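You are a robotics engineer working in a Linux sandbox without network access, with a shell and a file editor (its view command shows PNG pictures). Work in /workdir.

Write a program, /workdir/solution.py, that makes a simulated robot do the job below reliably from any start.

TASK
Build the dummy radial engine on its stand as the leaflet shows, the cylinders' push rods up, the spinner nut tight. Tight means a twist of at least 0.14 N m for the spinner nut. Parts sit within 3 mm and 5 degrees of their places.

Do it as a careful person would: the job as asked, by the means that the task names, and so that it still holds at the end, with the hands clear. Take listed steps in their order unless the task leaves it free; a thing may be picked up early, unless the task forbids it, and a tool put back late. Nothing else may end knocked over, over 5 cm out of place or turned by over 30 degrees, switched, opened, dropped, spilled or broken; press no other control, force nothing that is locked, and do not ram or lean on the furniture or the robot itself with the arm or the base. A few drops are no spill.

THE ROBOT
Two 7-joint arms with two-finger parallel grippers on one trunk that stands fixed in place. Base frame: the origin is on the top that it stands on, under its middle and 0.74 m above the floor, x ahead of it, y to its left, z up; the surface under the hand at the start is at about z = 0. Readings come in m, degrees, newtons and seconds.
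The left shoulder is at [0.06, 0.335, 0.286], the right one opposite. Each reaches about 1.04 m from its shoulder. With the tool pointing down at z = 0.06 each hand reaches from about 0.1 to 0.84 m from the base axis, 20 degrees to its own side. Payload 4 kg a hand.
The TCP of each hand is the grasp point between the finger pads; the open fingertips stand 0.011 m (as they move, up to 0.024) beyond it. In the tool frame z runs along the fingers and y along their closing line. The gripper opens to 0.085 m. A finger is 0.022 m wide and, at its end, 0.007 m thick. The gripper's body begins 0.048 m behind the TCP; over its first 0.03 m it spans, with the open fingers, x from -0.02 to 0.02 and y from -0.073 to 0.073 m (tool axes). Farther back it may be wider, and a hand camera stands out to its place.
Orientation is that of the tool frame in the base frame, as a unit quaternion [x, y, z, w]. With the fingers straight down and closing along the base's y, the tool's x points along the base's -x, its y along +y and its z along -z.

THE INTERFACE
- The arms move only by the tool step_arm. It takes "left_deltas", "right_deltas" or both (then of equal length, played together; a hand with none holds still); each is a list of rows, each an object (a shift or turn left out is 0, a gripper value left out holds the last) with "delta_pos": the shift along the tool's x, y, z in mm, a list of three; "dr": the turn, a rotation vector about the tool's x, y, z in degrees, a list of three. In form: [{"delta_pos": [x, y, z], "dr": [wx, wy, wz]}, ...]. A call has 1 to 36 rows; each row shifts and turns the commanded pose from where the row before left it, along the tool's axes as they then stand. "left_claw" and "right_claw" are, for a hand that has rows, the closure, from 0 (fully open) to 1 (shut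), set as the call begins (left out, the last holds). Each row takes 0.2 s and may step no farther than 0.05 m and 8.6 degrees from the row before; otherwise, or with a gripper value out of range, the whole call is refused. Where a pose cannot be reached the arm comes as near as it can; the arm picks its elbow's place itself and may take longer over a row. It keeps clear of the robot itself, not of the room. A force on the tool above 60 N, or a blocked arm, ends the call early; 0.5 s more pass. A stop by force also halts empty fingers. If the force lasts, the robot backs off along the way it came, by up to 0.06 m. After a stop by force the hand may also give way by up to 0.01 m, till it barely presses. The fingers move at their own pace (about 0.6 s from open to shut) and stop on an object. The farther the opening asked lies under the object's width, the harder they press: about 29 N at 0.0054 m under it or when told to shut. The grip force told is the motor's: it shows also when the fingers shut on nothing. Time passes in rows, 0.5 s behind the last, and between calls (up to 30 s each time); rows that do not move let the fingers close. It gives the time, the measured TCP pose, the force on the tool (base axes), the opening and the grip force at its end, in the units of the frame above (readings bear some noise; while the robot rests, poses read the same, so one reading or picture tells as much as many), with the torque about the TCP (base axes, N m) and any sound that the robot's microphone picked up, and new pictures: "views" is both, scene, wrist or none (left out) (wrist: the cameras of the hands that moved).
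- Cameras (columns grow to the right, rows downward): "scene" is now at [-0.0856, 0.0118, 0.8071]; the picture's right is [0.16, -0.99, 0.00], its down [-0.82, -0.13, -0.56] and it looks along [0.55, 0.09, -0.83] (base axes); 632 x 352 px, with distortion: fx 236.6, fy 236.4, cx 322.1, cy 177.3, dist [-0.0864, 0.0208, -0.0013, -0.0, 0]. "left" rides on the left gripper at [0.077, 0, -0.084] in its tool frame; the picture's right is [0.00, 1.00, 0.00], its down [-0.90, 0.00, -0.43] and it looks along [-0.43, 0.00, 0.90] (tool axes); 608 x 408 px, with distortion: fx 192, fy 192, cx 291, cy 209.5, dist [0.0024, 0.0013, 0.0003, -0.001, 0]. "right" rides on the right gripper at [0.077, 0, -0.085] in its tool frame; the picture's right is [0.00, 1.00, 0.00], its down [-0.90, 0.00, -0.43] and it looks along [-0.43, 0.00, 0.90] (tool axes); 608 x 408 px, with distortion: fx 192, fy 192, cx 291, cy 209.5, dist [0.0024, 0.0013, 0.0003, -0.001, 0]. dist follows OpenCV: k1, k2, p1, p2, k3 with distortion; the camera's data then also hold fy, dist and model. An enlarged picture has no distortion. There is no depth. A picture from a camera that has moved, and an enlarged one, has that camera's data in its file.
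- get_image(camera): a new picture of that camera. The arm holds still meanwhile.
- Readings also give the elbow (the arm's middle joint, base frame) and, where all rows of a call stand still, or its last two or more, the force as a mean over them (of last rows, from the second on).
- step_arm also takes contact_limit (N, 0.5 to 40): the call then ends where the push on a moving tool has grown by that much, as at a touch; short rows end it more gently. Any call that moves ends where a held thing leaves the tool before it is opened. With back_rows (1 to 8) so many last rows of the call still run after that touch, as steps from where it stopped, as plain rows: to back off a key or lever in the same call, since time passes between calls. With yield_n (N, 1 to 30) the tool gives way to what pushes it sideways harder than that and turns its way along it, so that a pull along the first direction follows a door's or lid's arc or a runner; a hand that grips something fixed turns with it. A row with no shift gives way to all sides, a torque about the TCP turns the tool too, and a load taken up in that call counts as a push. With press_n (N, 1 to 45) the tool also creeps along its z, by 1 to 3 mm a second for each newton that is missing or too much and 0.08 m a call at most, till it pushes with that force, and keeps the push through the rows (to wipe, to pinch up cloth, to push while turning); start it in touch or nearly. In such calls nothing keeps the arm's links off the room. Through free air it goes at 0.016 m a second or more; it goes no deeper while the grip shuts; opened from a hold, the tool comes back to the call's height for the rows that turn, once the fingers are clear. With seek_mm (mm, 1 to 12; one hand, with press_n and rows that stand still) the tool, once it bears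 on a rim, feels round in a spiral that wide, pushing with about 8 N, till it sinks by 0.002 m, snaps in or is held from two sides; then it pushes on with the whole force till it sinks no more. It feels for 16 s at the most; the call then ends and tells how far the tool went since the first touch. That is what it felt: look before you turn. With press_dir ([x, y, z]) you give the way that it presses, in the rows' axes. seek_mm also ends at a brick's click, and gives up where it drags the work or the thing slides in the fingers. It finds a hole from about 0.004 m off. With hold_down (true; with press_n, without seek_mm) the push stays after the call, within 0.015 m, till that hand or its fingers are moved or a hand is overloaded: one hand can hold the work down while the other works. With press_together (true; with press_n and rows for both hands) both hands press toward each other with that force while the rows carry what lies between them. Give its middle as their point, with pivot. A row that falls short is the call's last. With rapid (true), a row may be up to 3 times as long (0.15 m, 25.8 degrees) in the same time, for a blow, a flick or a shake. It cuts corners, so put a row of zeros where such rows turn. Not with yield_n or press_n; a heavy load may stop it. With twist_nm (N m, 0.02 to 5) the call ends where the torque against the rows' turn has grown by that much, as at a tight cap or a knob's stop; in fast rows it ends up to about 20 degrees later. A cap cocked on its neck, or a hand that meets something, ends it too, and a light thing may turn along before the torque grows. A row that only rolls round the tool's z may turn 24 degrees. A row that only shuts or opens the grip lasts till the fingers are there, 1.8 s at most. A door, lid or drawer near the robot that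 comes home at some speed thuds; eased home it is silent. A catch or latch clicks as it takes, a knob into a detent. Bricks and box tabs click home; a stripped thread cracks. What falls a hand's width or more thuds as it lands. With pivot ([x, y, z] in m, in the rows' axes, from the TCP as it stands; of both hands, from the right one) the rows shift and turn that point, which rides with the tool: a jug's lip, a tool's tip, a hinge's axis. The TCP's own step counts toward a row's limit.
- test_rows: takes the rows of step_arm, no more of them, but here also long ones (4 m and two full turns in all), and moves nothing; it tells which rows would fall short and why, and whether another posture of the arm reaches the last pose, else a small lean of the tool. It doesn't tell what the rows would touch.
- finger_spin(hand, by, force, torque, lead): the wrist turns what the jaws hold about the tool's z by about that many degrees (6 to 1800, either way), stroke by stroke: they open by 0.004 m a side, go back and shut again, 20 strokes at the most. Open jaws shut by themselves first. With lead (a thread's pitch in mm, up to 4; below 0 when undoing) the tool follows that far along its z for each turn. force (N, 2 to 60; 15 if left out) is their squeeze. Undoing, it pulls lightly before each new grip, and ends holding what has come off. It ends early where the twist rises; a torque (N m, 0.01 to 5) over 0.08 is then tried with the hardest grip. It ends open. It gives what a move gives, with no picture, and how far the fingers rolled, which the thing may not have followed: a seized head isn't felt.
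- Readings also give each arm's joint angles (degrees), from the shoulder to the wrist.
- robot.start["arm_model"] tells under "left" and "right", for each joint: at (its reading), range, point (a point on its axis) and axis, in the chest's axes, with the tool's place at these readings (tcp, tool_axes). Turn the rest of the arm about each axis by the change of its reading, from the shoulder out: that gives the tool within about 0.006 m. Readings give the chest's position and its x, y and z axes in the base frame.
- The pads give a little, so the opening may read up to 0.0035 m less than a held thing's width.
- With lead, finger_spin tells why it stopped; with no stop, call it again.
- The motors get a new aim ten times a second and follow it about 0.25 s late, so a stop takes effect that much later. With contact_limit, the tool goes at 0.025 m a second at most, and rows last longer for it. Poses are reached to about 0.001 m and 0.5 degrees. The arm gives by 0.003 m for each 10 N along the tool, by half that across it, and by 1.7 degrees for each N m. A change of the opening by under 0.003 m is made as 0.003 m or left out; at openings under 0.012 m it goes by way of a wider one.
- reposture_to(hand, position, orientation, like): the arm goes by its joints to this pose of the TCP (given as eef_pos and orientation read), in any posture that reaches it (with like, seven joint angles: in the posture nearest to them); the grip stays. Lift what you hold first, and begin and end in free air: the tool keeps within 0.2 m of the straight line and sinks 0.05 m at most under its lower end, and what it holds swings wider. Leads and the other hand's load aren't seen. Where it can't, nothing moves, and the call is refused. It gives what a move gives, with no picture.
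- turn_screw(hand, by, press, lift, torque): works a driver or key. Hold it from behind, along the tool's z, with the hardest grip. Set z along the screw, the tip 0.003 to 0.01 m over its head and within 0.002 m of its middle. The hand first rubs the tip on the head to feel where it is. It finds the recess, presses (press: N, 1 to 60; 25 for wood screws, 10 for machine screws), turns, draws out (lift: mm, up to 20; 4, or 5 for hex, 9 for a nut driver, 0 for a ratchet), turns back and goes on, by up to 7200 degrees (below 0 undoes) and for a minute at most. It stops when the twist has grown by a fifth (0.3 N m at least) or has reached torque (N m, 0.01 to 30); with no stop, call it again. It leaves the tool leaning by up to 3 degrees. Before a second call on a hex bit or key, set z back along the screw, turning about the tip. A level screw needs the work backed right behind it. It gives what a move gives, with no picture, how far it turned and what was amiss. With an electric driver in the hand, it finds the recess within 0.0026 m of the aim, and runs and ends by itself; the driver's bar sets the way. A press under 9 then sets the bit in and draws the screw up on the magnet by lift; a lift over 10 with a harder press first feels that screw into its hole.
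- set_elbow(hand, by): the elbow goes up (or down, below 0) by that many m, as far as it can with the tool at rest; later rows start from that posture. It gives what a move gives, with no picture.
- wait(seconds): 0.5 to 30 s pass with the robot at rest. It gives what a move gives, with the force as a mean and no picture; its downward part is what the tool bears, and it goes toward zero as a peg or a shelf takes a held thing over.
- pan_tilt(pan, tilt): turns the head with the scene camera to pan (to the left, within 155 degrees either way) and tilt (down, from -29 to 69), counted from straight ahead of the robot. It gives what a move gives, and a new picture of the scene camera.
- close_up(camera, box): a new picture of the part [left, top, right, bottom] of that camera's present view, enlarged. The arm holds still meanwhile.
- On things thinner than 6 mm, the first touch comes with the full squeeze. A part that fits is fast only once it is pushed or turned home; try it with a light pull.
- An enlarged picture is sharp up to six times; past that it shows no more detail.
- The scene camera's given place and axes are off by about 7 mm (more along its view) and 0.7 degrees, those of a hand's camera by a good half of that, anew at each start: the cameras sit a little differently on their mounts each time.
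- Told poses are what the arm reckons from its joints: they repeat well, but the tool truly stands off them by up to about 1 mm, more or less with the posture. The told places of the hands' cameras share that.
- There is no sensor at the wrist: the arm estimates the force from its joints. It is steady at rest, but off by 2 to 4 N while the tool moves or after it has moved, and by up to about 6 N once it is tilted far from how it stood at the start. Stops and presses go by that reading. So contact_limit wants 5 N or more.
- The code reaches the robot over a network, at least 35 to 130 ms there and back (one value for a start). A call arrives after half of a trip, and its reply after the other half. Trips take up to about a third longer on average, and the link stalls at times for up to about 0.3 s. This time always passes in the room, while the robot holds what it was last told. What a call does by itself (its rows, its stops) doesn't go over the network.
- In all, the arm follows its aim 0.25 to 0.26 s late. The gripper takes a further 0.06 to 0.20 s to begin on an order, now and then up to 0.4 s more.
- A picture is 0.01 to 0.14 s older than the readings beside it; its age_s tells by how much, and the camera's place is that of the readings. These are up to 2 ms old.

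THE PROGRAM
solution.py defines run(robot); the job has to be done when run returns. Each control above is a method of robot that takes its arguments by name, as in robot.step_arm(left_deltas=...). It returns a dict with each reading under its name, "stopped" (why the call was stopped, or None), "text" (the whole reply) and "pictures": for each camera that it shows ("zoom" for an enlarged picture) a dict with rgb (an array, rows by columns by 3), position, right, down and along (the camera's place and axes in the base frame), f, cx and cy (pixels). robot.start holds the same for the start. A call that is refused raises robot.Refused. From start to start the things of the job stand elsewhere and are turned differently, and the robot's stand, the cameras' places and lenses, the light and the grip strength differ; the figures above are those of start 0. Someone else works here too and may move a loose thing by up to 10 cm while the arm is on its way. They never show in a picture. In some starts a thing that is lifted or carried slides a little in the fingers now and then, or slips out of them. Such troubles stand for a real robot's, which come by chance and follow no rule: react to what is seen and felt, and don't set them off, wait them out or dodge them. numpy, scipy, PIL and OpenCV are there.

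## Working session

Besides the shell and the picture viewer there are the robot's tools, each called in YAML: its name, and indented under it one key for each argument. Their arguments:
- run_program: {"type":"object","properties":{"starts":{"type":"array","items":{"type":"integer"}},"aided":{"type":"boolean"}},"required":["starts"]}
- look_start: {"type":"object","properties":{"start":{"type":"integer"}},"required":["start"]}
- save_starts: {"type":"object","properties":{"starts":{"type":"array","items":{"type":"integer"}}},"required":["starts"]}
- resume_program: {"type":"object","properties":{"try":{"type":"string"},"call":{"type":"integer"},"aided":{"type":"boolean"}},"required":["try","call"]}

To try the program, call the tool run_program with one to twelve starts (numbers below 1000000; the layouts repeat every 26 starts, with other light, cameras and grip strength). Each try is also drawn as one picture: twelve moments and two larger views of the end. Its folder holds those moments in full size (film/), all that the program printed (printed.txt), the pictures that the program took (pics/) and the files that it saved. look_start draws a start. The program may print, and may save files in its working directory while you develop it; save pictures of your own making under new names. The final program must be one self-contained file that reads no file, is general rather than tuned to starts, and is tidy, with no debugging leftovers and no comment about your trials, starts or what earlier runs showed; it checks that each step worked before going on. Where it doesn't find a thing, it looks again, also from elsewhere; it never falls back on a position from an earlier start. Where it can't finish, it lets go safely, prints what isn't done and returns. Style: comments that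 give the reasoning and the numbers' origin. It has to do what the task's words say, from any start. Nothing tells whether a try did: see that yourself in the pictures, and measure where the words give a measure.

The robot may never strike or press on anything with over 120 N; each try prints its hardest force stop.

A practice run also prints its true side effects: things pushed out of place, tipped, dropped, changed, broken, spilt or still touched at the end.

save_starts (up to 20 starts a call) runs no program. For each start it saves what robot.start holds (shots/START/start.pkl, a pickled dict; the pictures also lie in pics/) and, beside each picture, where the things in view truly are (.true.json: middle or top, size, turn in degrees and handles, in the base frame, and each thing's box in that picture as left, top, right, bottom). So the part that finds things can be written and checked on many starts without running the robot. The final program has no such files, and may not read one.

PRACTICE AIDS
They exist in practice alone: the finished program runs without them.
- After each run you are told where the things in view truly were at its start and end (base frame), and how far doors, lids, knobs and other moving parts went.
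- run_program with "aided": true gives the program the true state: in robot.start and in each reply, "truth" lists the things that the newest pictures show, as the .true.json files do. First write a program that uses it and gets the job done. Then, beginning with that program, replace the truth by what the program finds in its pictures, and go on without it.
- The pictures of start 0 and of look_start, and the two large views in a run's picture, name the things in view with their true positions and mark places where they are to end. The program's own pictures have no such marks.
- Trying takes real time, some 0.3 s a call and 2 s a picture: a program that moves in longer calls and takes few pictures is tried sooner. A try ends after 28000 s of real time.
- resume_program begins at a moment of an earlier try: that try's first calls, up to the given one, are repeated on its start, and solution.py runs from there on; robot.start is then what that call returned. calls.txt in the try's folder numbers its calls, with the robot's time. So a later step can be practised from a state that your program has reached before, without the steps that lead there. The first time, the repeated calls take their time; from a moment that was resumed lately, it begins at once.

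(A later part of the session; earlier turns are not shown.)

```bash
cd /workdir && cat src/c_view.py
```

```text
# ---------------------------------------------------------------- pictures

TABLE_TINT = np.array([-0.29, -0.22])       # the green top's log(R/G), log(B/G) in white light


def matrix_of(picture):
    return np.array([[picture['f'], 0, picture['cx']], [0, picture['f'], picture['cy']], [0, 0, 1]])


class View:
    """One picture, free of distortion, with its camera's pose (x right, y down, z along)."""

    def __init__(self, picture, offset=np.zeros(3), correction=np.eye(4)):
        self.rgb, self.f = np.ascontiguousarray(picture['rgb']), picture['f']
        self.centre = np.array([picture['cx'], picture['cy']])
        if picture.get('dist') is not None:
            self.rgb = cv2.undistort(self.rgb, matrix_of(picture), np.asarray(picture['dist'], float))
        axes = np.column_stack([picture['right'], picture['down'], picture['along']])
        self.told = frame(picture['position'], Rotation.from_matrix(axes).as_matrix())
        self.pose = frame(offset) @ self.told @ correction
        self.size = np.array(self.rgb.shape[1::-1])
        self.screens = []           # (shape, pose) of things that may stand in front of others
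        self.tool = None            # the pose of the hand that carries the camera

    @property
    def eye(self):
        return self.pose[:3, 3]

    def project(self, points):
        local = apply(inv(self.pose), points)
        return local[..., :2] / np.maximum(local[..., 2:], 0.01) * self.f + self.centre

    def on_level(self, pixels, height):
        """Where the pixels' rays meet a level plane."""
        flat = (np.asarray(pixels, float) - self.centre) / self.f
        rays = np.concatenate([flat, np.ones_like(flat[..., :1])], -1) @ self.pose[:3, :3].T
        return self.eye + rays * (height - self.eye[2]) / np.minimum(rays[..., 2:], -1e-3)

    def scale(self, point):
        """Pixels per m at a point."""
        return self.f / max(apply(inv(self.pose), point)[2], 0.01)

    def shows(self, points, margin=0):
        pixels = self.project(points)
        return ((pixels >= margin) & (pixels <= self.size - 1 - margin)).all(-1)

    def frames(self, place, size):
        """Whether a thing of this size is wholly in the picture."""
        return self.shows(place, (size / 2 + 5 * MM) * self.scale(place))

    def sample(self, image, points):
        """An image's values where points appear; 0 outside the picture."""
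        u, v = np.moveaxis(np.clip(self.project(points).round(), 0, self.size - 1).astype(int), -1, 0)
        return image[v, u] * self.shows(points)

    def blank(self):
        return np.zeros(self.rgb.shape[:2], np.uint8)

    def silhouette(self, shape, pose):
        mask = self.blank()
        for solid in shape.solids:
            pixels = np.clip(self.project(apply(pose, solid)), -4000, 4000).round().astype(np.int32)
            cv2.fillConvexPoly(mask, cv2.convexHull(pixels), 1)
        return mask

    def balls(self, centres, radii):
        """The mask of spheres, each drawn as the hull of points on it."""
        mask, ball = self.blank(), lathe((0, -1), (0.7, -0.7), (1, 0), (0.7, 0.7), (0, 1), sides=12) / MM
        for centre, radius in zip(centres, radii):
            if apply(inv(self.pose), centre)[2] > radius + 0.01:
                pixels = np.clip(self.project(centre + radius * ball), -4000, 4000)
                cv2.fillConvexPoly(mask, cv2.convexHull(pixels.astype(np.int32)), 1)
        return mask

    # ---- colours

    @cached_property
    def colours(self):
        """Masks by colour. Tints are taken against the table's, which cancels the light's cast."""
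        logs = np.log(cv2.GaussianBlur(self.rgb.astype(np.float32), (0, 0), 1.2) + 4)
        tint = logs[..., ::2] - logs[..., 1:2]
        table_tint = TABLE_TINT
        for spread in (0.2, 0.12, 0.08):
            near = norm(tint - table_tint, axis=2) < spread
            if near.mean() > 0.03:
                table_tint = np.median(tint[near], axis=0)
        red, blue = np.moveaxis(tint - table_tint + TABLE_TINT, 2, 0)
        table = norm(tint - table_tint, axis=2) < 0.15
        if table.any():                     # shadows keep 0.35 of the table's light, fins less
            light = logs[..., 1] - np.median(logs[..., 1][table])
            table &= (light > np.log(0.35)) & (light < np.log(2))
        return {'table': table,
                'grey': ~table & (np.abs(red) < 0.3) & (blue > -0.4) & (blue < 0.3),
                'gold': (blue < -0.75) & (blue < -0.55 - 0.75 * red),
                'wood': (red > 0.2) & (blue < -0.2) & (blue < 0.05 - 0.55 * red) & (blue > -0.55 - 0.75 * red),
                'blue': (blue > 0.35) & (red < -0.3),
                'red': (red > 0.5) & (blue > -0.35)}

    # ---- edges

    @cached_property
    def soft(self):
        """Smoothed, with the darks lifted so that edges in shadow count as well."""
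        return cv2.GaussianBlur(np.sqrt(self.rgb.astype(np.float32) * 255), (0, 0), 1.0)

    def expected_edges(self, shape, pose):
        """A shape's visible edge points, their pixels and the edges' normals in the picture."""
        points, tangents = shape.edges_seen(apply(inv(pose), self.eye))
        for screen, where in self.screens:
            free = ~screen.hides(apply(inv(where), self.eye), apply(inv(where) @ pose, points))
            points, tangents = points[free], tangents[free]
        pixels = self.project(apply(pose, points))
        along = self.project(apply(pose, points + 0.1 * MM * tangents)) - pixels
        return points, pixels, along[:, ::-1] * [-1, 1] / (norm(along, axis=1)[:, None] + 1e-12)

    def nearest_edges(self, pixels, normals, reach):
        """How far along each normal the likeliest edge lies (pixels; nan where there is none)."""
        steps = np.arange(-reach - 1, reach + 1.01, 0.5)
        line = pixels[:, None] + normals[:, None] * steps[:, None]
        aside = normals[:, None, ::-1] * [1, -1]
        profile = sum(cv2.remap(self.soft, (line + k * aside).astype(np.float32), None, cv2.INTER_LINEAR,
                                borderMode=cv2.BORDER_REPLICATE) for k in (-2, 0, 2)) / 3
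        slope = norm(profile[:, 2:] - profile[:, :-2], axis=2)
        before, here, after, steps = slope[:, :-2], slope[:, 1:-1], slope[:, 2:], steps[2:-2]
        peaks = (here >= before) & (here > after) & (here > 2)      # grain stays under 2 levels a pixel
        merit = peaks * np.sqrt(here) * np.exp(-(steps / reach) ** 2)
        best = np.arange(len(merit)), merit.argmax(1)
        fine = 0.25 * (before - after)[best] / np.minimum((before - 2 * here + after)[best], -1e-6)
        return np.where(merit[best] > 0, steps[best[1]] + fine, np.nan)

    def refine(self, shape, pose, leeway, axes=np.eye(4), reaches=(6, 4, 3, 3)):
        """Pull a shape's pose onto the picture's edges; also gives the share of edges that agree.

        leeway: how far it may be off along the x, y, z of axes (mm) and about them (degrees).
        """
        leeway = np.maximum(leeway, 1e-4) * np.repeat([MM, DEG], 3)
        pivot = frame(apply(pose, shape.middle), axes[:3, :3])
        local, step, share = inv(pivot) @ pose, np.zeros(6), 0.0
        for reach in reaches:
            points, pixels, normals = self.expected_edges(shape, pivot @ nudge(step) @ local)
            inside = ((pixels > 2) & (pixels < self.size - 3)).all(1)
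            if inside.sum() < 20:
                return pose, 0.0
            points, pixels, normals = apply(local, points[inside]), pixels[inside], normals[inside]
            gap = np.nan_to_num(self.nearest_edges(pixels, normals, reach), nan=1e3)
            slopes = np.column_stack([
                ((self.project(apply(pivot @ nudge(step + 1e-6 * unit), points)) - pixels) * normals).sum(1)
                for unit in np.eye(6)]) / 1e-6
            change = np.zeros(6)
            for _ in range(4):      # neighbouring points err alike, so each counts for a ninth
                weights = 1 / (1 + ((gap - slopes @ change) / max(1, reach / 3)) ** 2) ** 2 / 9
                change = np.linalg.solve(slopes.T @ (slopes * weights[:, None]) + np.diag(leeway ** -2),
                                         slopes.T @ (weights * gap) - step / leeway ** 2)
            step += change
            share = np.mean(np.abs(gap - slopes @ change) < 1.5)
        return pivot @ nudge(step) @ local, share

    def patch(self, point, radius):
        """The part of the picture around a point, at 0.7 mm a pixel or coarser, which is enough for searching."""
        pixel, half = self.project(point), radius * self.scale(point)
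        low = np.clip(pixel - half, 0, self.size - 16).astype(int)
        high = np.clip(pixel + half, low + 16, self.size).astype(int)
        factor = min(1.0, 1 / (0.7 * MM * self.scale(point)))
        patch = View.__new__(View)
        patch.cut = lambda image: cv2.resize(image[low[1]:high[1], low[0]:high[0]], None, fx=factor, fy=factor,
                                             interpolation=cv2.INTER_AREA)
        patch.rgb, patch.f, patch.centre = patch.cut(self.rgb), self.f * factor, (self.centre - low + 0.5) * factor - 0.5
        patch.pose, patch.screens, patch.size = self.pose, self.screens, np.array(patch.rgb.shape[1::-1])
        return patch

    @cached_property
    def edge_maps(self):
        """For eight directions of the normal: how well each pixel passes for such an edge."""
        dx, dy = (cv2.Sobel(self.soft, cv2.CV_32F, k, 1 - k) / 8 for k in (1, 0))
        whole = (dx ** 2 + dy ** 2).sum(2) + 1e-6
        maps = []
        for a in np.arange(8) * np.pi / 8:
            across = ((dx * np.cos(a) + dy * np.sin(a)) ** 2).sum(2)
            maps.append((across / whole) ** 2 * np.sqrt(whole) / (np.sqrt(whole) + 6))
        return np.array(maps, np.float32)

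    def search(self, shape, poses, reach, mask=None, keep=3):
        """Slide each pose level by up to reach; the best few as (merit, pose), best first.

        The merit is the edges' mean response and, with a mask, how much more of the silhouette
        it fills than of a band around it.
        """
        middle = apply(poses[0], shape.middle)
        patch = self.patch(middle, 1.3 * (shape.radius + reach) + 5 * MM)
        span = int(reach * patch.scale(middle)) + 1
        band = max(2, int(3 * MM * patch.scale(middle)))
        maps = np.pad(patch.edge_maps, ((0, 0), (span, span), (span, span)))
        windows = np.lib.stride_tricks.sliding_window_view(maps, (2 * span + 1,) * 2, axis=(1, 2))
        if mask is not None:
            mask = np.pad(patch.cut(mask.astype(np.float32)), span)
        found = []
        for pose in poses:
            _, pixels, normals = patch.expected_edges(shape, pose)
            inside = ((pixels >= 0) & (pixels <= patch.size - 1)).all(1)
            if inside.sum() < max(20, len(inside) / 3):
                continue
            some = np.flatnonzero(inside)[::max(1, inside.sum() // 150)]
            u, v = pixels[some].round().astype(int).T
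            bins = np.round(np.arctan2(normals[some, 1], normals[some, 0]) * 8 / np.pi).astype(int) % 8
            merit = windows[bins, v, u].mean(0)
            if mask is not None:
                body = patch.silhouette(shape, pose)
                grown = cv2.dilate(body, np.ones((2 * band + 1,) * 2, np.uint8))
                x, y, w, h = cv2.boundingRect(grown)
                weights = body / body.sum() - (grown - body) / max(1, (grown - body).sum())
                merit = merit + cv2.matchTemplate(mask[y:y + h + 2 * span, x:x + w + 2 * span],
                                                  weights[y:y + h, x:x + w].astype(np.float32), cv2.TM_CCORR)
            row, column = np.unravel_index(merit.argmax(), merit.shape)
            middle = apply(pose, shape.middle)
            moved = patch.on_level(patch.project(middle) + [column - span, row - span], middle[2])
            found.append((float(merit.max()), frame(moved - middle) @ pose))
        return sorted(found, key=lambda item: -item[0])[:keep]
```

```bash
cd /workdir && cat src/d_arm.py src/e_cell.py
```

```text
# ---------------------------------------------------------------- the arms

class Chain:
    """An arm's kinematics from the robot's own model, for many postures (radians) at once."""

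    def __init__(self, model, chest):
        self.axes = np.array(model['axis']) / norm(model['axis'], axis=1)[:, None]
        self.points = np.array(model['point']) + chest
        self.tool = frame(np.add(model['tcp'], chest), Rotation.from_matrix(np.transpose(model['tool_axes'])).as_matrix())
        self.low, self.high = np.radians(model['range']).T
        # Restate the model for all readings zero: the arm then stands upright, its axes along z and y.
        self.tool, self.points, self.axes = (v[0] for v in self.forward(-np.radians([model['at']])))

    def forward(self, postures):
        """The tool's poses, and a point and the direction of each joint's axis."""
        moved, points, axes = np.tile(np.eye(4), (len(postures), 1, 1)), [], []
        for point, axis, angles in zip(self.points, self.axes, postures.T):
            points.append(moved[:, :3, :3] @ point + moved[:, :3, 3])
            axes.append(moved[:, :3, :3] @ axis)
            moved[:, :3, :3] = moved[:, :3, :3] @ Rotation.from_rotvec(np.outer(angles, axis)).as_matrix()
            moved[:, :3, 3] = points[-1] - moved[:, :3, :3] @ point
        return moved @ self.tool, np.stack(points, 1), np.stack(axes, 1)

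    def settle(self, postures, poses, rounds=3):
        """The least change of the joints that puts the tool at the poses, as step_arm makes it."""
        for _ in range(rounds):
            tools, points, axes = self.forward(postures)
            miss = np.hstack([poses[..., :3, 3] - tools[:, :3, 3],
                              Rotation.from_matrix(poses[..., :3, :3] @ tools[:, :3, :3].mT).as_rotvec()])
            slopes = np.concatenate([np.cross(axes, tools[:, None, :3, 3] - points), axes], 2)
            change = slopes @ np.linalg.solve(slopes.mT @ slopes + 1e-5 * np.eye(6), miss[..., None])
            postures = postures + np.clip(change[..., 0], -0.5, 0.5)
        return postures, np.abs(miss).max(1) < 2 * MM

    def postures(self, pose):
        """Postures for a pose: the elbow all round its circle, shoulder and wrist both ways."""
        shoulder, elbow, wrist = self.points[[1, 3, 5]]
        upper, fore = norm(elbow - shoulder), norm(wrist - elbow)
        span = apply(pose @ inv(self.tool), wrist) - shoulder
        cosine = (span @ span - upper ** 2 - fore ** 2) / (2 * upper * fore)
        if abs(cosine) >= 1:
            return np.empty((0, 7))
        bend = Rotation.from_euler('y', np.arccos(cosine))
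        aimed = Rotation.align_vectors([span], [upper * UP + bend.apply(fore * UP)])[0]
        swings = Rotation.from_rotvec(np.outer(np.arange(0, 360, 12) * DEG, span / norm(span))) * aimed
        wrists = (swings * bend).inv() * Rotation.from_matrix((pose @ inv(self.tool))[:3, :3])
        ways = [(euler, euler * [1, -1, 1] + [np.pi, 0, np.pi])
                for euler in (swings.as_euler('ZYZ'), wrists.as_euler('ZYZ'))]
        angles = np.vstack([np.column_stack([a, np.full(len(a), np.arccos(cosine)), b])
                            for a in ways[0] for b in ways[1]]) * self.axes.sum(1).round()
        return self.settle((angles + np.pi) % (2 * np.pi) - np.pi, pose, rounds=2)[0]


# Spheres around the links: (first joint, last joint, share of the way between them, radius).
LINK_BALLS = np.array([(1, 3, share, 0.075) for share in (0.4, 0.6, 0.8, 1)]
                      + [(3, 5, share, 0.06) for share in (0.25, 0.5, 0.75, 1)])
# Spheres around the wrist, the gripper's body and the camera: x, y, z in the tool frame and radius.
HAND_BALLS = np.array([(0, 0, -0.25, 0.055), (0, 0, -0.19, 0.055), (0, 0, -0.13, 0.05),
                       (0, 0.035, -0.075, 0.04), (0, -0.035, -0.075, 0.04),
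                       (0.075, 0.03, -0.1, 0.03), (0.075, -0.03, -0.1, 0.03)])

# The camera's pose in the tool frame: 77 mm out, 85 mm back, and leaning 25.5 degrees toward the fingers.
MOUNT = shift(0.077, 0, -0.085) @ about('y', -25.5) @ about('z', 90)


class Arm:
    """One arm with its gripper and camera."""

    def __init__(self, cell, side):
        self.cell, self.side = cell, side
        self.chain = Chain(cell.reading['arm_model'][side], cell.reading['chest position'])
        self.level = 0.0                # the table's height by this arm's readings; poses here are free of it
        self.aim = self.pose            # as last commanded: the arm scatters around this, not around its reading
        self.lens = cell.reading['pictures'][side]
        self.offset = np.zeros(3)       # from the pictures' reckoning of places to that of the readings
        self.correction = np.eye(4)     # from the camera's told pose to its true one
        self.load = None                # the kind of the part in the fingers
        self.held = None                # its pose in the tool frame
        self.grasp = None               # and how it was taken
        self.random = np.random.default_rng(0)

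    @property
    def pose(self):
        turn = Rotation.from_quat(self.cell.reading[self.side + '_orientation'])
        return frame(self.cell.reading[self.side + '_eef_pos'] - self.level * UP, turn.as_matrix())

    @property
    def posture(self):
        return np.radians(self.cell.reading[self.side + '_joint angles'])

    @property
    def opening(self):
        return self.cell.reading[self.side + '_gripper_width']

    @property
    def force(self):
        return np.array(self.cell.reading[self.side + '_ft_force'])

    # ---- planning

    def balls(self, postures):
        """Centres and radii of spheres around the arm; those of fingers and load come last."""
        tools, joints, _ = self.chain.forward(postures)
        first, last = (joints[:, LINK_BALLS[:, k].astype(int)] for k in (0, 1))
        riders = [*HAND_BALLS, *((0, side * (self.opening / 2 + 0.01), 0, 0.025) for side in (1, -1))]
        if self.load:
            riders += [(*apply(self.held, centre), radius) for centre, radius in self.load.balls]
        riders = np.array(riders)
        centres = [first + LINK_BALLS[:, 2:3] * (last - first),
                   riders[:, :3] @ tools[:, :3, :3].mT + tools[:, None, :3, 3]]
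        return np.concatenate(centres, 1), np.r_[LINK_BALLS[:, 3], riders[:, 3]]

    def room_to_spare(self, postures, at_work):
        """Each sphere's and joint's margin. At work the hand may come down among the parts."""
        centres, radii = self.balls(postures)
        gaps = self.cell.room.gap(centres)
        links, rigid = len(LINK_BALLS), len(LINK_BALLS) + len(HAND_BALLS)
        among_parts = self.cell.room.gap_over_parts(centres)
        if at_work:
            among_parts[:, links + 2:] = centres[:, links + 2:, 2] - 0.005
            among_parts[:, rigid:] = 1
        gaps = np.minimum(gaps, among_parts)
        for arm in self.cell.arms:
            foot = arm.chain.points[1]
            column = off_segment(centres, foot * [1, 1, 0], foot) - 0.07
            if arm is self:             # the upper arm cannot hit its own column, the hand can hit both
                column[:, :links // 2] = 1
                elbows = centres[:, None, links // 2 - 1]
                column[:, links:] = np.minimum(column[:, links:], off_segment(centres[:, links:], foot, elbows) - 0.07)
            else:                       # the robot itself refuses to come much closer than 20 mm
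                theirs, sizes = arm.balls(arm.posture[None])
                column = np.minimum(column, (norm(centres[:, :, None] - theirs, axis=3) - sizes).min(2) - 0.02)
            gaps = np.minimum(gaps, column)
        limits = np.minimum(postures - self.chain.low, self.chain.high - postures) - 4 * DEG
        return np.hstack([gaps - radii, limits])

    def follow(self, starts, poses):
        """The postures from which straight moves lead through the poses, and each one's least margin."""
        postures, least = starts, np.full(len(starts), 0.06)
        for pose in [step for a, b in zip(poses, poses[1:]) for step in between(a, b, 0.03, 8)]:
            if len(postures):
                postures, reached = self.chain.settle(postures, pose)
                least = np.minimum(least, self.room_to_spare(postures, True).min(1))
                good = reached & (least > 0) & (postures[:, 3] > 12 * DEG)      # a straight elbow stalls
                starts, postures, least = starts[good], postures[good], least[good]
        return starts, least

    def postures_for(self, poses):
        """Postures in free air at the first pose that suit all the poses, best first."""
        starts = self.chain.postures(poses[0])
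        if len(starts):
            starts = starts[self.room_to_spare(starts, False).min(1) > 0]
        starts, least = self.follow(starts, [poses[0], *poses])
        elbow_height = self.chain.forward(starts)[1][:, 3, 2] if len(starts) else 0
        cost = norm((starts - self.posture) * [1, 1, 1, 1, 0.7, 1, 0.4], axis=1) - 10 * least - 2 * elbow_height
        return starts[np.argsort(cost)]

    def is_near(self, pose):
        return norm((pose - self.aim)[:3, 3]) < 0.025 and heading_change(pose, self.aim) < 17

    def can_glide(self, poses):
        return len(self.follow(self.posture[None], [self.aim, *poses])[0]) > 0

    def route(self, goals):
        """Postures that lead to one of the goals: straight, or by way of two that are raised and varied."""
        start, carrying = self.posture, self.load is not None
        allowed = np.minimum(self.room_to_spare(start[None], False) - 2 * MM, 0)

        def free(a, b):
            line = np.linspace(a, b, 2 + int(np.abs(b - a).max() / (2.5 * DEG)))
            if carrying and not self.cell.room.over_table(self.chain.forward(line)[0][:, :3, 3]).all():
                return False
            return (self.room_to_spare(line, False) >= allowed).all()

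        for attempt in range(900):
            carrying &= attempt < 300       # a load stays over the table if it can, in case it slips
            spread = attempt % 300 / 300
            goal = goals[min(int(self.random.exponential(15 * spread)), len(goals) - 1)]
            if attempt < 300 and free(start, goal):
                return [start, goal]
            ends = np.array([start, goal])
            raised = self.chain.forward(ends)[0]
            raised[:, 2, 3] += self.random.uniform(0.03, min(0.1 + 3 * spread, 0.35), 2)
            a, b = self.chain.settle(ends, raised)[0] + self.random.normal(0, 0.6 * spread, (2, 7))
            for path in ([start, a, goal], [start, b, goal], [start, a, b, goal]):
                if all(free(*leg) for leg in zip(path, path[1:])):
                    return path
        raise Setback(f'the {self.side} arm finds no free way')

    # ---- moving

    def travel(self, poses):
        """Go through the air to the first pose, in a posture that suits all of them."""
        goals = self.postures_for(poses)
        if not len(goals):
            raise Setback(f'the {self.side} arm cannot reach')
        self.travel_to(goals)

    def travel_to(self, goals):
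        path = self.route(goals)
        for start, end in zip(path, path[1:]):
            self._leg(start, end)

    def park(self):
        """Upper arm upright and forearm level, pointing as far from the other arm as the wall allows."""
        goals = np.radians([[inward, 0, 0, 90, 0, 20, 0] for inward in range(-30, 91, 15)])
        goals[:, 6] = np.clip(self.posture[6], -2.8, 2.8)
        goals = goals[self.room_to_spare(goals, False).min(1) > 0.015][:1]
        if not len(goals):
            raise Setback(f'the {self.side} arm has no room to wait in')
        if norm(self.chain.forward(goals)[0][0, :3, 3] - self.pose[:3, 3]) > 0.05:
            self.travel_to(goals)

    def _leg(self, start, end):
        """reposture_to goes straight in the joints only while the tool stays near the straight line."""
        tools = self.chain.forward(np.linspace(start, end, 15))[0]
        way = tools[:, :3, 3]
        if off_segment(way, way[0], way[-1]).max() > 0.14 or way[:, 2].min() < min(way[[0, -1], 2]) - 0.03:
            self._leg(start, (start + end) / 2)
            return self._leg((start + end) / 2, end)
        self.command('reposture_to', shift(z=-self.level) @ tools[-1], hand=self.side, position=way[-1].tolist(),
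                     orientation=Rotation.from_matrix(tools[-1, :3, :3]).as_quat().tolist(), like=np.degrees(end).tolist())

    def glide(self, pose, stride=0.02, **options):
        """Move the tool straight; tells whether it got there (False after a touch with contact_limit)."""
        poses = [self.aim] + between(self.aim, pose, stride, 6)
        for first in range(0, len(poses) - 1, 36):
            piece = poses[first:first + 37]
            steps = [step_of(inv(a) @ b) for a, b in zip(piece, piece[1:])]
            rows = [{'delta_pos': (s[:3] / MM).tolist(), 'dr': (s[3:] / DEG).tolist()} for s in steps]
            if not self.command('step_arm', piece[-1], **{self.side + '_deltas': rows}, **options):
                return False
        return True

    def command(self, tool, aim, **arguments):
        """Make a move toward an aim (None if the robot feels its own way); False if it ended early."""
        reply = self.cell.call(tool, **arguments)
        short = reply['stopped'] is None and 'out of reach' in reply['text']
        self.aim = self.pose if aim is None or reply['stopped'] or short else aim
        if self.load and self.opening < 0.012:
            lost, self.load = self.load, None
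            raise Setback(f'the {lost.name} slipped out')
        if short or (reply['stopped'] and aim is not None and 'contact_limit' not in arguments):
            raise Setback(f'the {self.side} arm was stopped: {reply["stopped"] or "out of reach"}')
        return reply['stopped'] is None

    def rise(self, height):
        self.glide(shift(z=height) @ self.aim)

    def press_down(self, rows, force, **options):
        down = self.aim[:3, :3].T @ -UP
        self.command('step_arm', None, **{self.side + '_deltas': rows}, press_n=force, press_dir=down.tolist(), **options)

    def set_fingers(self, opening):
        """One still row lasts till the fingers are there."""
        self.cell.call('step_arm', **{self.side + '_deltas': [{'delta_pos': [0, 0, 0]}],
                                      self.side + '_claw': float(np.clip(1 - opening / 0.085, 0, 1))})

    # ---- looking

    def look(self, point=None, width=None):
        """The camera's whole view, or a close-up this wide around a point."""
        picture = self.cell.picture(self.side, self.lens, self.pose @ MOUNT @ self.correction, point, width)
        view = View(picture, self.offset, self.correction)
        view.tool = frame(self.offset) @ view.told @ inv(MOUNT)     # steadier than the tool's own reading
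        view.screens = [(hand_shape(self.opening, camera=False), view.tool)]
        log_bias(self, view)  # DEV
        return view

    def pose_to_see(self, point, distance, turn, lean=0.0):
        """The tool pose that has a point in the middle of the picture; lean 0 is fingers down."""
        pose = about('z', turn) @ FINGERS_DOWN @ about('y', lean)
        return frame(point - apply(pose @ MOUNT, [0, 0, distance])) @ pose

    def calibrate(self, engine, guess):
        """Find the camera's place on its mount from views all round the engine; gives the stand's pose."""
        middle = guess[:3, 3] + 0.02 * UP
        poses = [self.pose_to_see(middle, distance, turn, lean) for turn in range(0, 360, 30)
                 for lean, distance in ((0, 0.25), (-22, 0.33), (30, 0.3))]
        poses = [pose for pose in poses if len(self.postures_for([pose]))]
        marks = lathe((92, 0), (33, 24.5), (0, 96), sides=6)
        chosen, seen, offsets = [], [], []
        while poses and len(seen) < 6 and len(chosen) < 12:
            # The more the views differ, the better they tell the camera's offset from the stand's.
            novelty = [min(heading_change(pose, other) for other in chosen) if chosen
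                       else -heading_change(pose, self.pose) for pose in poses]
            chosen.append(poses.pop(int(np.argmax(novelty))))
            try:
                self.travel(chosen[-1:])
            except Setback:
                continue
            view = self.look(middle, 0.32)
            turns = [0] if seen else np.linspace(-24, 24, 13)        # the stand repeats every 51 degrees
            fits = [view.refine(engine, pose, (5, 5, 8, 0.7, 0.7, 3)) for _, pose in
                    view.search(engine, [guess @ about('z', turn) for turn in turns], 0.035)]
            pose, share = max(fits, key=lambda fit: fit[1], default=(None, 0))
            log_share(share)  # DEV
            if share > 0.4:
                guess = frame(np.r_[pose[:2, 3], PLATE_HEIGHT]) @ about('z', heading(pose[:3, 0]))
                seen.append((view, view.project(apply(pose, marks))))
                offsets.append((self.pose - view.told @ inv(MOUNT))[:3, 3])
        if len(seen) < 3:
            raise Setback(f'the {self.side} camera cannot make out the stand')
        offset = np.mean(offsets, axis=0)

        def misfit(step):
            errors = []
            for view, pixels in seen:
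                view.pose = frame(offset) @ view.told @ nudge(step[:6])
                errors.append((view.project(apply(guess @ nudge(step[6:]), marks)) - pixels).ravel())
            # A mount is off by some 5 mm and 0.5 degrees; the stand is level and on the table.
            return np.r_[np.concatenate(errors) / 2, step / leeway]

        leeway = np.array([5, 5, 5, 0.5, 0.5, 0.5, 30, 30, 1, 0.1, 0.1, 5]) * np.tile(np.repeat([MM, DEG], 3), 2)
        solved = least_squares(misfit, np.zeros(12), x_scale=leeway, loss='soft_l1')
        stand = guess @ nudge(solved.x[6:])
        above = stand[2, 3] - PLATE_HEIGHT
        self.correction, self.offset, self.level = nudge(solved.x[:6]), offset - above * UP, self.level + above
        self.aim = shift(z=-above) @ self.aim
        log('calibrated', self.side, SHARES, (offset / MM).round(2), fmt(self.correction), fmt(stand), np.std(solved.fun[:-12] * 2).round(2))  # DEV
        return frame(stand[:3, 3] - above * UP) @ about('z', heading(stand[:3, 0]))

# ---------------------------------------------------------------- the work place

def gap_to_post(points, foot, radius, height):
    """A lower bound of the distance from an upright cylinder."""
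    aside, above = norm(points[..., :2] - foot[:2], axis=-1) - radius, points[..., 2] - height
    return np.where((aside > 0) & (above > 0), np.hypot(aside, above), np.maximum(aside, above))


# Spheres over the foot of the mast and along its pole: x, y, z and radius.
MAST_BALLS = np.array([(x, 0, 0.04, 0.065) for x in (-0.1, -0.05, 0, 0.04)]
                      + [(-0.16 * share, 0, 0.1 + 0.65 * share, 0.04) for share in np.linspace(0, 0.7, 10)])


class Room:
    """What the arms must keep clear of.

    table: the frame of the table's top, x along it and y toward the wall; bounds: its least and
    greatest x and y in that frame.
    """

    def __init__(self, stand, leaflet, table, bounds):
        self.stand, self.leaflet, self.table, self.bounds = stand, leaflet, table, np.array(bounds)
        self.posts = [(PLATE_RADIUS + 3 * MM, 0.078), (0.02, 0.16)]     # plate with cylinders; shaft with nut

    def gap(self, points):
        """Distance from the wall, the leaflet and the robot's own mast, its foot and its head."""
        return np.min([self.bounds[1, 1] - apply(inv(self.table), points)[..., 1],
                       LEAFLET.gap(apply(inv(self.leaflet), points)) - 0.012,
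                       off_segment(points, np.array([0, 0, 0.1]), np.array([-0.16, 0, 0.75])) - 0.05,
                       off_segment(points, np.array([-0.1, 0, 0.05]), np.array([0.03, 0, 0.05])) - 0.06,
                       norm(points - [-0.16, 0, 0.87], axis=-1) - 0.14], axis=0)

    def gap_over_parts(self, points):
        """Distance from the engine and from the layer that the loose parts lie in."""
        return np.min([points[..., 2] - 0.04]
                      + [gap_to_post(points, self.stand[:3, 3], *post) for post in self.posts], axis=0)

    def over_table(self, points, margin=0.0):
        local = apply(inv(self.table), points)[..., :2]
        return ((local > self.bounds[0] + margin) & (local < self.bounds[1] - margin)).all(-1)


class Head:
    """The scene camera on its mast."""

    def __init__(self, cell):
        self.cell, self.lens = cell, cell.reading['pictures']['scene']
        self.offset = np.zeros(3)       # from this camera's reckoning of places to that of the arms

    def turn(self, pan, tilt):
        self.lens = self.cell.call('pan_tilt', pan=float(pan), tilt=float(tilt))['pictures']['scene']
        return View(self.lens, self.offset)

    def look(self, point=None, width=None):
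        """The camera's whole view, or a close-up this wide around a point."""
        pose = View(self.lens, self.offset).pose
        return View(self.cell.picture('scene', self.lens, pose, point, width), self.offset)


class Cell:
    """The robot and its newest readings."""

    def __init__(self, robot):
        self.robot, self.reading = robot, dict(robot.start)
        self.head, self.arms = Head(self), [Arm(self, side) for side in ('left', 'right')]
        self.room = None

    def call(self, tool, **arguments):
        try:
            reply = getattr(self.robot, tool)(**arguments)
        except self.robot.Refused as refusal:
            raise Setback(f'{tool} was refused: {refusal}') from refusal
        self.reading.update(reply)
        return reply

    def picture(self, camera, lens, pose, point=None, width=None):
        """A camera's whole picture, or a close-up this wide (m) around a point."""
        if point is None:
            return self.call('get_image', camera=camera)['pictures'][camera]
        size, local = np.array(lens['rgb'].shape[1::-1]), apply(inv(pose), point)
        half = size / 2 * np.clip(width / local[2] * lens['f'] / size[0], 1 / 6, 1)     # sharp up to six times
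        pixel = cv2.projectPoints(local[None], np.zeros(3), np.zeros(3), matrix_of(lens), lens['dist'])[0].ravel()
        middle = np.clip(pixel, half, size - half)
        box = np.r_[middle - half, middle + half].round().astype(int).tolist()
        return self.call('close_up', camera=camera, box=box)['pictures']['zoom']

    def robot_in(self, view):
        """The mask of what the robot itself may hide in a view."""
        mask = view.balls(MAST_BALLS[:, :3], MAST_BALLS[:, 3])
        for arm in self.arms:
            centres, radii = arm.balls(arm.posture[None])
            count = len(LINK_BALLS) if norm(view.eye - arm.pose[:3, 3]) < 0.15 else None    # not the camera's own hand
            column = arm.chain.points[1] * [[1, 1, share] for share in np.linspace(0, 1, 8)]
            mask |= view.balls(np.vstack([column, centres[0, :count]]), np.r_[[0.06] * 8, radii[:count]])
        for shape, pose in view.screens:
            mask |= view.silhouette(shape, pose)
        return mask > 0
```

```bash
cd /workdir && cat src/f_survey.py src/g_plan.py
```

```text
# ---------------------------------------------------------------- finding the stand, the table and the leaflet

def level_grid(height, cell=0.01, reach=1.3):
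    """Points of a level plane all round the robot, as rows by columns by 3."""
    steps = np.arange(-reach, reach, cell)
    return np.stack([*np.meshgrid(steps, steps), np.full((len(steps),) * 2, height)], -1)


def find_plate(views):
    """The middle of a red disc of the plate's size that has the table's green around it."""
    grid = level_grid(PLATE_HEIGHT, 5 * MM)
    radius = norm(level_grid(0, 5 * MM, 0.1301), axis=2)
    plate = (radius > 0.045) & (radius < PLATE_RADIUS)
    around = (radius > PLATE_RADIUS) & (radius < 0.13)

    def share(colour, kernel):
        seen = np.max([view.sample(view.colours[colour], grid) for view in views], axis=0)
        return cv2.filter2D(seen.astype(np.float32), -1, (kernel / kernel.sum()).astype(np.float32))

    merit = share('red', plate) * (0.5 + share('table', around)) - share('red', around)
    if merit.max() < 0.5:
        raise Setback('the stand is not in sight')
    return grid[np.unravel_index(merit.argmax(), merit.shape)]


def find_top(views):
    """Points of the green top, and the heading in which it is longest."""
    grid = level_grid(0)
    green = np.max([view.sample(view.colours['table'], grid) for view in views], axis=0).astype(np.uint8)
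    green = cv2.morphologyEx(green, cv2.MORPH_OPEN, np.ones((5, 5), np.uint8))
    _, labels, stats, _ = cv2.connectedComponentsWithStats(green)
    points = grid[(stats[labels, cv2.CC_STAT_AREA] > 300) & (green > 0)]        # patches of 3 dm2 and more
    if len(points) < 3000:
        raise Setback('the table is not in sight')
    return points, min(np.arange(0, 180, 0.5), key=lambda turn: np.ptp(points @ about('z', turn)[:3, 1]))


def find_leaflet(view, hidden, plate, along):
    """The leaflet stands along the table, a hand's length or two from the stand, and faces it."""
    mask = np.where(hidden, 0.5, ~view.colours['table'])
    found = []
    for facing in along, along + 180:
        for distance in 0.13, 0.25:
            pose = frame(plate * [1, 1, 0]) @ about('z', facing) @ shift(y=-distance)
            found += view.search(LEAFLET, [pose @ about('z', turn) for turn in range(-24, 25, 6)], 0.15, mask, 2)
    found = [view.search(LEAFLET, [pose @ about('z', turn) for turn in range(-9, 10, 3)], 0.04, mask)[0]
             for _, pose in found]
    return max(found, key=lambda item: item[0], default=(0, None))


def survey_room(cell, views):
    plate, (top, along) = find_plate(views), find_top(views)
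    merit, leaflet = max((find_leaflet(view, cell.robot_in(view), plate, along) for view in views),
                         key=lambda item: item[0])
    log('leaflet', round(merit, 2))  # DEV
    if merit < 0.6:
        raise Setback('the leaflet is not in sight')
    table = about('z', along if about('z', along)[:3, 1] @ leaflet[:3, 1] < 0 else along + 180)
    local = apply(inv(table), top)[:, :2]
    bounds = np.array([local.min(0), local.max(0)])
    # The wall rises from the top's rear edge. The arms stand clear of it, which bounds the head's error.
    bounds[1, 1] = max(bounds[1, 1], *(arm.chain.points[1] @ table[:3, 1] + 0.1 for arm in cell.arms))
    return Room(frame(plate) @ table @ about('z', 90), leaflet, table, bounds)


# ---------------------------------------------------------------- finding the parts

class Thing:
    """A part, where it was last seen, and how well the picture bore that out."""

    def __init__(self, kind, pose, merit=0.0):
        self.kind, self.pose, self.merit = kind, pose, merit

    @property
    def middle(self):
        return apply(self.pose, self.kind.shape.middle)

    @property
    def upright(self):
        return self.pose[2, 2] > 0.95


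def blobs(view, mask, least_area=120 * MM ** 2):
    """The patches of a mask that are big enough for a part: (mask, place on the table, size)."""
    closed = cv2.morphologyEx(mask.astype(np.uint8), cv2.MORPH_CLOSE, np.ones((3, 3), np.uint8))
    count, labels, stats, centres = cv2.connectedComponentsWithStats(closed)
    places, found = view.on_level(centres, 0.012), []
    thickness = cv2.distanceTransform(closed, cv2.DIST_L2, 3)
    for k in range(1, count):
        scale = view.scale(places[k])
        if stats[k, cv2.CC_STAT_AREA] > max(least_area * scale ** 2, 8) and thickness[labels == k].max() > 2.5 * MM * scale:
            found.append((labels == k, places[k], stats[k, 2:4].max() / scale))
    return found


def match(view, kind, rest, blob, place, reach):
    """The best fit of a part that rests so near a place: (how well it explains the blob, thing).

    A thing's merit adds up its edges' response, its silhouette's contrast and the share of edges
    that agree. True parts reach 1.6 to 2.5, other things about 1.4.
    """
    shape, on_peg = kind.shape, kind is WASHER and rest[2, 3] > 0.01
    mask = view.colours['blue'] if on_peg else ~view.colours['table']
    is_round = kind not in (CYLINDER, PROPELLER) and abs(rest[2, 2]) > 0.95
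    turns = [0] if is_round else range(0, 180, 3) if kind is PROPELLER else range(0, 360, 10)
    centred = frame(-apply(rest, shape.middle) * [1, 1, 0]) @ rest
    poses = [frame(place * [1, 1, 0]) @ about('z', turn) @ centred for turn in turns]
    fits = [(0, None)]
    for _, pose in view.search(shape, poses, reach, mask):
        pose, share = view.refine(shape, pose, (2, 2, 0, 0, 0, 0 if is_round else 5))
        body = view.silhouette(shape, pose) > 0
        explained = (body & blob).sum() / max(1, (mask & blob).sum())
        if explained > 0.2 and view.colours[kind.colour][body].mean() > 0.3:
            fits += [(merit + share + min(explained, 0.9) - 0.2 * on_peg, Thing(kind, pose, merit + share))
                     for merit, _ in view.search(shape, [pose], 0, mask)]
    return max(fits, key=lambda fit: fit[0])


def identify(view, blob):
    """The part and the pose that best explain a blob; None if nothing fits."""
    fits = [(0, None)]
    for usual in True, False:
        for kind in KINDS:
            colour = view.colours[kind.colour] & blob
            patches = blobs(view, colour, 80 * MM ** 2)
            if not patches or colour.sum() < 0.25 * blob.sum() * (kind is not WASHER):
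                continue
            v, u = np.nonzero(colour)
            place, size = view.on_level([u.mean(), v.mean()], 0.012), max(patch[2] for patch in patches)
            reach = np.clip(abs(size / 2 - kind.shape.radius) + 6 * MM, 0.01, 0.05)
            for rest in kind.rests[:kind.usual] if usual else kind.rests[kind.usual:]:
                score, thing = match(view, kind, rest, blob, place, reach)
                # A part lies in an unusual way only after a fall, so that has to fit clearly better.
                fits.append((score - 0.15 * (not usual), thing))
        if max(fit[0] for fit in fits) > 2.9:
            break
    RIVALS[:] = [(f[1].kind.name[:3], float(round(f[0], 2))) for f in sorted(fits, key=lambda item: -item[0])[:3] if f[1]]  # DEV
    thing = max(fits, key=lambda fit: fit[0])[1]
    return thing if thing and thing.merit > 1.5 else None


def grown(mask, pixels):
    return cv2.dilate(mask.astype(np.uint8), np.ones((2 * int(pixels) + 3,) * 2, np.uint8)) > 0


class Bench:
    """What lies on the table and what sits on the engine."""

    def __init__(self, cell):
        self.cell, self.room = cell, cell.room
        self.things, self.fitted = [], []
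        self.peg = []               # the (shape, pose) of the washer's holder, once it has been seen

    def engine(self):
        return [(STAND, self.room.stand)] + [(part.kind.shape, part.pose) for part in self.fitted]

    def obstacles(self, but=None):
        """Points on all that the hand must not touch."""
        items = [(thing.kind.shape, thing.pose) for thing in self.things if thing is not but]
        items += self.engine() + [(FOOT, self.room.stand)] + self.peg
        return np.vstack([apply(pose, shape.cloud) for shape, pose in items])

    def open_table(self, view):
        """The mask of the table's top as far as nothing but loose parts can hide it."""
        pixels = np.stack(np.meshgrid(*map(np.arange, view.size)), -1)
        green = view.colours['table'] & self.room.over_table(view.on_level(pixels, 0), -0.03)
        green, top = cv2.morphologyEx(green.astype(np.uint8), cv2.MORPH_OPEN, np.ones((5, 5), np.uint8)), view.blank()
        if green.any():
            cv2.fillConvexPoly(top, cv2.convexHull(cv2.findNonZero(green)), 1)
        hidden = grown(top == 0, 1) | self.cell.robot_in(view)
        for shape, pose in self.engine() + [(FOOT, self.room.stand), (LEAFLET, self.room.leaflet)]:
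            hidden |= grown(view.silhouette(shape, pose), (8 if shape is LEAFLET else 3) * MM * view.scale(pose[:3, 3]))
        return ~hidden

    def unexplained(self, view, open_table):
        """Blobs on the table that no known thing accounts for."""
        known = view.blank() > 0
        for shape, pose in self.peg:
            known |= grown(view.silhouette(shape, pose), 2) & ~view.colours['blue']
        for thing in self.things:
            known |= grown(view.silhouette(thing.kind.shape, thing.pose), 4 * MM * view.scale(thing.middle))
        return [blob for blob in blobs(view, open_table & ~view.colours['table'] & ~known) if blob[2] < 0.3]

    def survey(self, camera, around, radius):
        """Bring the things near a point up to date: forget those that are gone, identify what is new."""
        whole = camera.look()
        open_table = self.open_table(whole)
        for thing in [thing for thing in self.things if norm(thing.middle - around) < radius]:
            body = whole.silhouette(thing.kind.shape, thing.pose) > 0
            if camera in self.cell.arms and (body & open_table & whole.colours['table']).sum() > 0.45 * body.sum():
                self.things.remove(thing)
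                log('gone', thing.kind.name, thing.middle.round(3))  # DEV
        queue = sorted((blob[1:] for blob in self.unexplained(whole, open_table) if norm(blob[1] - around) < radius),
                       key=lambda blob: norm(blob[0] - around))
        log_survey(self, whole, open_table, queue)  # DEV
        while queue:
            place, size = queue.pop(0)
            view = camera.look(place, max(0.16, 2 * size, 0.6 * norm(place - whole.eye)))
            self.read(view, place, around, radius)
            queue = [blob for blob in queue if not view.frames(*blob)]

    def read(self, view, target, around, radius):
        """Identify the new blobs in a close-up; one of parts that touch falls apart in a second round."""
        open_table, tried = self.open_table(view), []
        while fresh := [blob for blob in self.unexplained(view, open_table) if norm(blob[1] - around) < radius
                        and (view.frames(*blob[1:]) or norm(blob[1] - target) < 0.03)
                        and all(norm(blob[1] - place) > 5 * MM for place in tried)]:
            blob, place, _ = min(fresh, key=lambda blob: norm(blob[1] - target))
            tried.append(place)
            thing = identify(view, blob)
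            log_found(view, blob, thing)  # DEV
            if thing:
                self.things = [old for old in self.things if norm(old.middle - thing.middle) > 0.024] + [thing]
                if thing.kind is WASHER and thing.pose[2, 3] > 0.01:
                    self.peg = [(PEG, frame(thing.pose[:3, 3] * [1, 1, 0]))]

    def refine_leaflet(self, view):
        """A calibrated hand camera places the leaflet better than the head does."""
        mask = np.where(self.cell.robot_in(view), 0.5, ~view.colours['table'])
        poses = [self.room.leaflet @ about('z', turn) for turn in range(-4, 5)]
        for merit, pose in view.search(LEAFLET, poses, 0.04, mask, keep=1):
            log('leaflet', round(merit, 2), fmt(inv(self.room.leaflet) @ pose))  # DEV
            if merit > 0.9:
                self.room.leaflet = pose

# ---------------------------------------------------------------- choosing how to hold a part

def on_table(kind, rotation, place=(0, 0)):
    """The pose of a part that is turned so and touches the table, with its middle over a place."""
    pose = frame(rotation=rotation[:3, :3])
    lowest = apply(pose, np.vstack(kind.shape.solids))[:, 2].min()
    return frame(np.r_[place[:2] - apply(pose, kind.shape.middle)[:2], -lowest]) @ pose


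class Grasp:
    """The tool's pose on a part, with the closing line level and the fingers leaning about it.

    A part that is not upright is turned a quarter about the closing line before it is set down;
    the fingers then lean the other way.
    """

    def __init__(self, thing, grip, lean):
        point, self.turn, self.span = grip
        kind, pose, self.lean = thing.kind, thing.pose, lean
        line = (pose @ about('z', self.turn))[:3, 1]
        facing = about('z', heading(line) - 90)
        local = inv(pose) @ frame(apply(pose, point)) @ facing @ FINGERS_DOWN @ about('y', lean)
        rolls = [facing @ about('y', roll) @ inv(facing) @ pose for roll in ([0] if thing.upright else [90, -90])]
        self.rest = on_table(kind, max(rolls, key=lambda turned: turned[2, 2] - (turned @ local)[2, 2] / 2))
        if self.rest[2, 2] > 0.95:
            self.rest = on_table(kind, about('z', heading(self.rest[:3, 0])))
        depth = np.inf
        for end in [pose] if thing.upright else [pose, self.rest]:
            # The fingertips' corners, 11 mm aside, stay 1.8 mm over the table, or less for the thin washer.
            tool, floor = end @ local, min(1.8 * MM, kind.shape.top / 6)
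            if end[2, 2] > 0.95:
                floor = max(floor, end[2, 3] + kind.floor)
            depth = min(depth, (tool[2, 3] - 11 * MM * abs(tool[2, 0]) - floor) / max(-tool[2, 2], 0.1))
        self.tool = local @ shift(z=depth - fingertip(self.span))
        covered = not thing.upright or point[2] - depth / np.cos(lean * DEG) < kind.shape.top - 2.5 * MM
        self.possible = covered and abs(line[2]) < 0.13 and (self.rest @ local)[2, 2] < -0.6


@cache
def hand_at(span, play):
    return hand_shape(span + play)


def clearance(tool, span, play, points):
    """The least distance between the hand, opened by play beyond the span, and some points."""
    local = apply(inv(tool), points)
    local = local[(np.abs(local) < 0.13).all(1)]
    return hand_at(span, play).gap(local).min(initial=0.02) if len(local) else 0.02


CARRY_HEIGHT = 0.19         # a part's height when it arrives over the engine: clear of the shaft
NUT_START = 150             # degrees that the nut is turned under a light push, so that its thread catches


class Plan:
    """Which arm takes which thing, how, and whether only to fetch it to a better place."""

    def __init__(self, arm, thing, grasp, play, fetch):
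        self.arm, self.thing, self.grasp, self.play, self.fetch = arm, thing, grasp, play, fetch
        self.way = None


class Planner:
    """The arm nearer to the stand builds. Parts that it cannot take as it needs them are first
    fetched, by either arm, to a free spot."""

    def __init__(self, bench):
        self.bench, self.room, self.arms = bench, bench.room, bench.cell.arms
        self.builder = min(self.arms, key=lambda arm: norm((arm.chain.points[1] - self.room.stand[:3, 3])[:2]))

    def seats(self, kind):
        """The poses that the next part of a kind may take."""
        stand = self.room.stand
        if kind is CYLINDER:
            slots = [stand @ about('z', k * 360 / 7) @ shift(32.5 * MM, 0, kind.seat) for k in range(7)]
            return [slot for slot in slots if all(norm(slot - part.pose) > 0.1 for part in self.bench.fitted)]
        # The leaflet shows the propeller square to the stand's middle line.
        turns = (90, 270) if kind is PROPELLER else range(0, 360, 30)
        return [stand @ about('z', turn) @ shift(z=kind.seat) for turn in turns]

    def way_to_seat(self, kind, tool, span, points):
        """(seat, the tool's way there and back) for a part that is held so; None if there is none."""
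        for seat in sorted(self.seats(kind), key=lambda seat: heading_change(self.builder.pose, seat @ tool)):
            home = seat @ tool
            end = home @ about('z', NUT_START + 20) if kind is NUT else home
            way = [shift(z=CARRY_HEIGHT - seat[2, 3]) @ home, home, end, end @ shift(z=-0.07)]
            if len(self.builder.postures_for(way)) and clearance(shift(z=4 * MM) @ home, span, 8 * MM, points) > 0:
                return seat, way
        return None

    def free_spots(self, thing, points):
        """Bare places in the builder's easy reach, the nearest to a thing first."""
        room = self.room
        spots = np.mgrid[-0.3:0.8:0.03, -0.9:0.9:0.03, 0:1].reshape(3, -1).T
        reach, to_stand = (norm((spots - point)[:, :2], axis=1) for point in (self.builder.chain.points[1], room.stand[:3, 3]))
        spots = spots[(reach > 0.33) & (reach < 0.62) & (to_stand > 0.17) & (to_stand < 0.45)
                      & room.over_table(spots, 0.06) & (room.gap(spots + 0.1 * UP) > 0.11)]
        spare = KDTree(points[:, :2]).query(spots[:, :2])[0] - min(thing.kind.shape.radius, 0.05)
        cost = norm(spots - thing.middle, axis=1) - 5 * np.minimum(spare, 0.05)
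        return spots[spare > 0.025][np.argsort(cost[spare > 0.025])]

    def way_to_spot(self, arm, thing, rest, tool, span, points):
        """(pose, the tool's way there and back) for setting a part down in a rest pose; None if there is none."""
        spots, kind = self.free_spots(thing, points), thing.kind
        for some in spots[:8], spots[8::6]:
            for turn in 0, 45, -45, 90, -90, 135, -135, 180:
                for place in some:
                    pose = on_table(kind, about('z', turn) @ rest, place)
                    way = [shift(z=0.1) @ pose @ tool, pose @ tool, pose @ tool @ shift(z=-0.07)]
                    if (len(arm.postures_for(way)) and clearance(way[1], span, 12 * MM, points) > 8 * MM
                            and all(norm(points - apply(pose, centre), axis=1).min() > radius + 0.01
                                    and self.room.over_table(apply(pose, centre), 0.03)
                                    for centre, radius in kind.balls)):
                        return pose, way
        return None

    @staticmethod
    def way_to_pick(arm, tool):
        """In along the fingers from as near as the air is free, and out straight up."""
        for height in 0.08, 0.14:
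            way = [tool @ shift(z=-height), tool, shift(z=height) @ tool]
            if len(arm.postures_for(way)):
                return way
        return None

    def options(self, thing):
        """(cost, plan) for all ways to pick a thing up that keep the hand off its neighbours."""
        points, kind = self.bench.obstacles(but=thing), thing.kind
        points = points[norm(points - thing.middle, axis=1) < 0.2]
        for grip in kind.grips:
            for lean in 0, 15, -15, 30, -30, 45, -45:
                grasp = Grasp(thing, grip, lean)
                if not grasp.possible:
                    continue
                tool = thing.pose @ grasp.tool
                room, play = max((min(clearance(tool, grasp.span, play, points), 6 * MM) + play / 4, play)
                                 for play in (16 * MM, 8 * MM))
                if room < play / 4:
                    continue
                # Costs are in degrees of lean. Upright fingers are best and a low camera is worst;
                # then come room for the fingers, the kind's first grip, and a hand that is there already.
                cost = max(lean, -1.5 * lean) + 6 * (10 - room / MM) + 30 * max(0.0, 1.8 - thing.merit)
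                cost += (norm(grip[0] - kind.grips[0][0]) + (grip[2] - kind.grips[0][2]) / 2) / MM
                direct = thing.upright and not (kind is CYLINDER and grasp.turn or kind is NUT and lean)
                for arm in self.arms:
                    there = any(arm.is_near(tool @ shift(z=-height)) for height in (0.08, 0.14))
                    extra = 25 * (arm is not self.builder) + heading_change(arm.pose, tool) / 30 - 12 * there
                    for fetch in (True, False) if direct and arm is self.builder else (True,):
                        yield cost + extra + 60 * fetch, Plan(arm, thing, grasp, play, fetch)

    def plan(self, things):
        """The cheapest of the options for some things that the arms can carry out; None if there is none."""
        for _, plan in sorted((option for thing in things for option in self.options(thing)), key=lambda o: o[0]):
            thing, grasp = plan.thing, plan.grasp
            plan.way = self.way_to_pick(plan.arm, thing.pose @ grasp.tool)
            if plan.way is None:
                continue
            points = self.bench.obstacles(but=thing)
            if (self.way_to_spot(plan.arm, thing, grasp.rest, grasp.tool, grasp.span, points) if plan.fetch
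                    else self.way_to_seat(thing.kind, grasp.tool, grasp.span, points)):
                return plan
        return None
```

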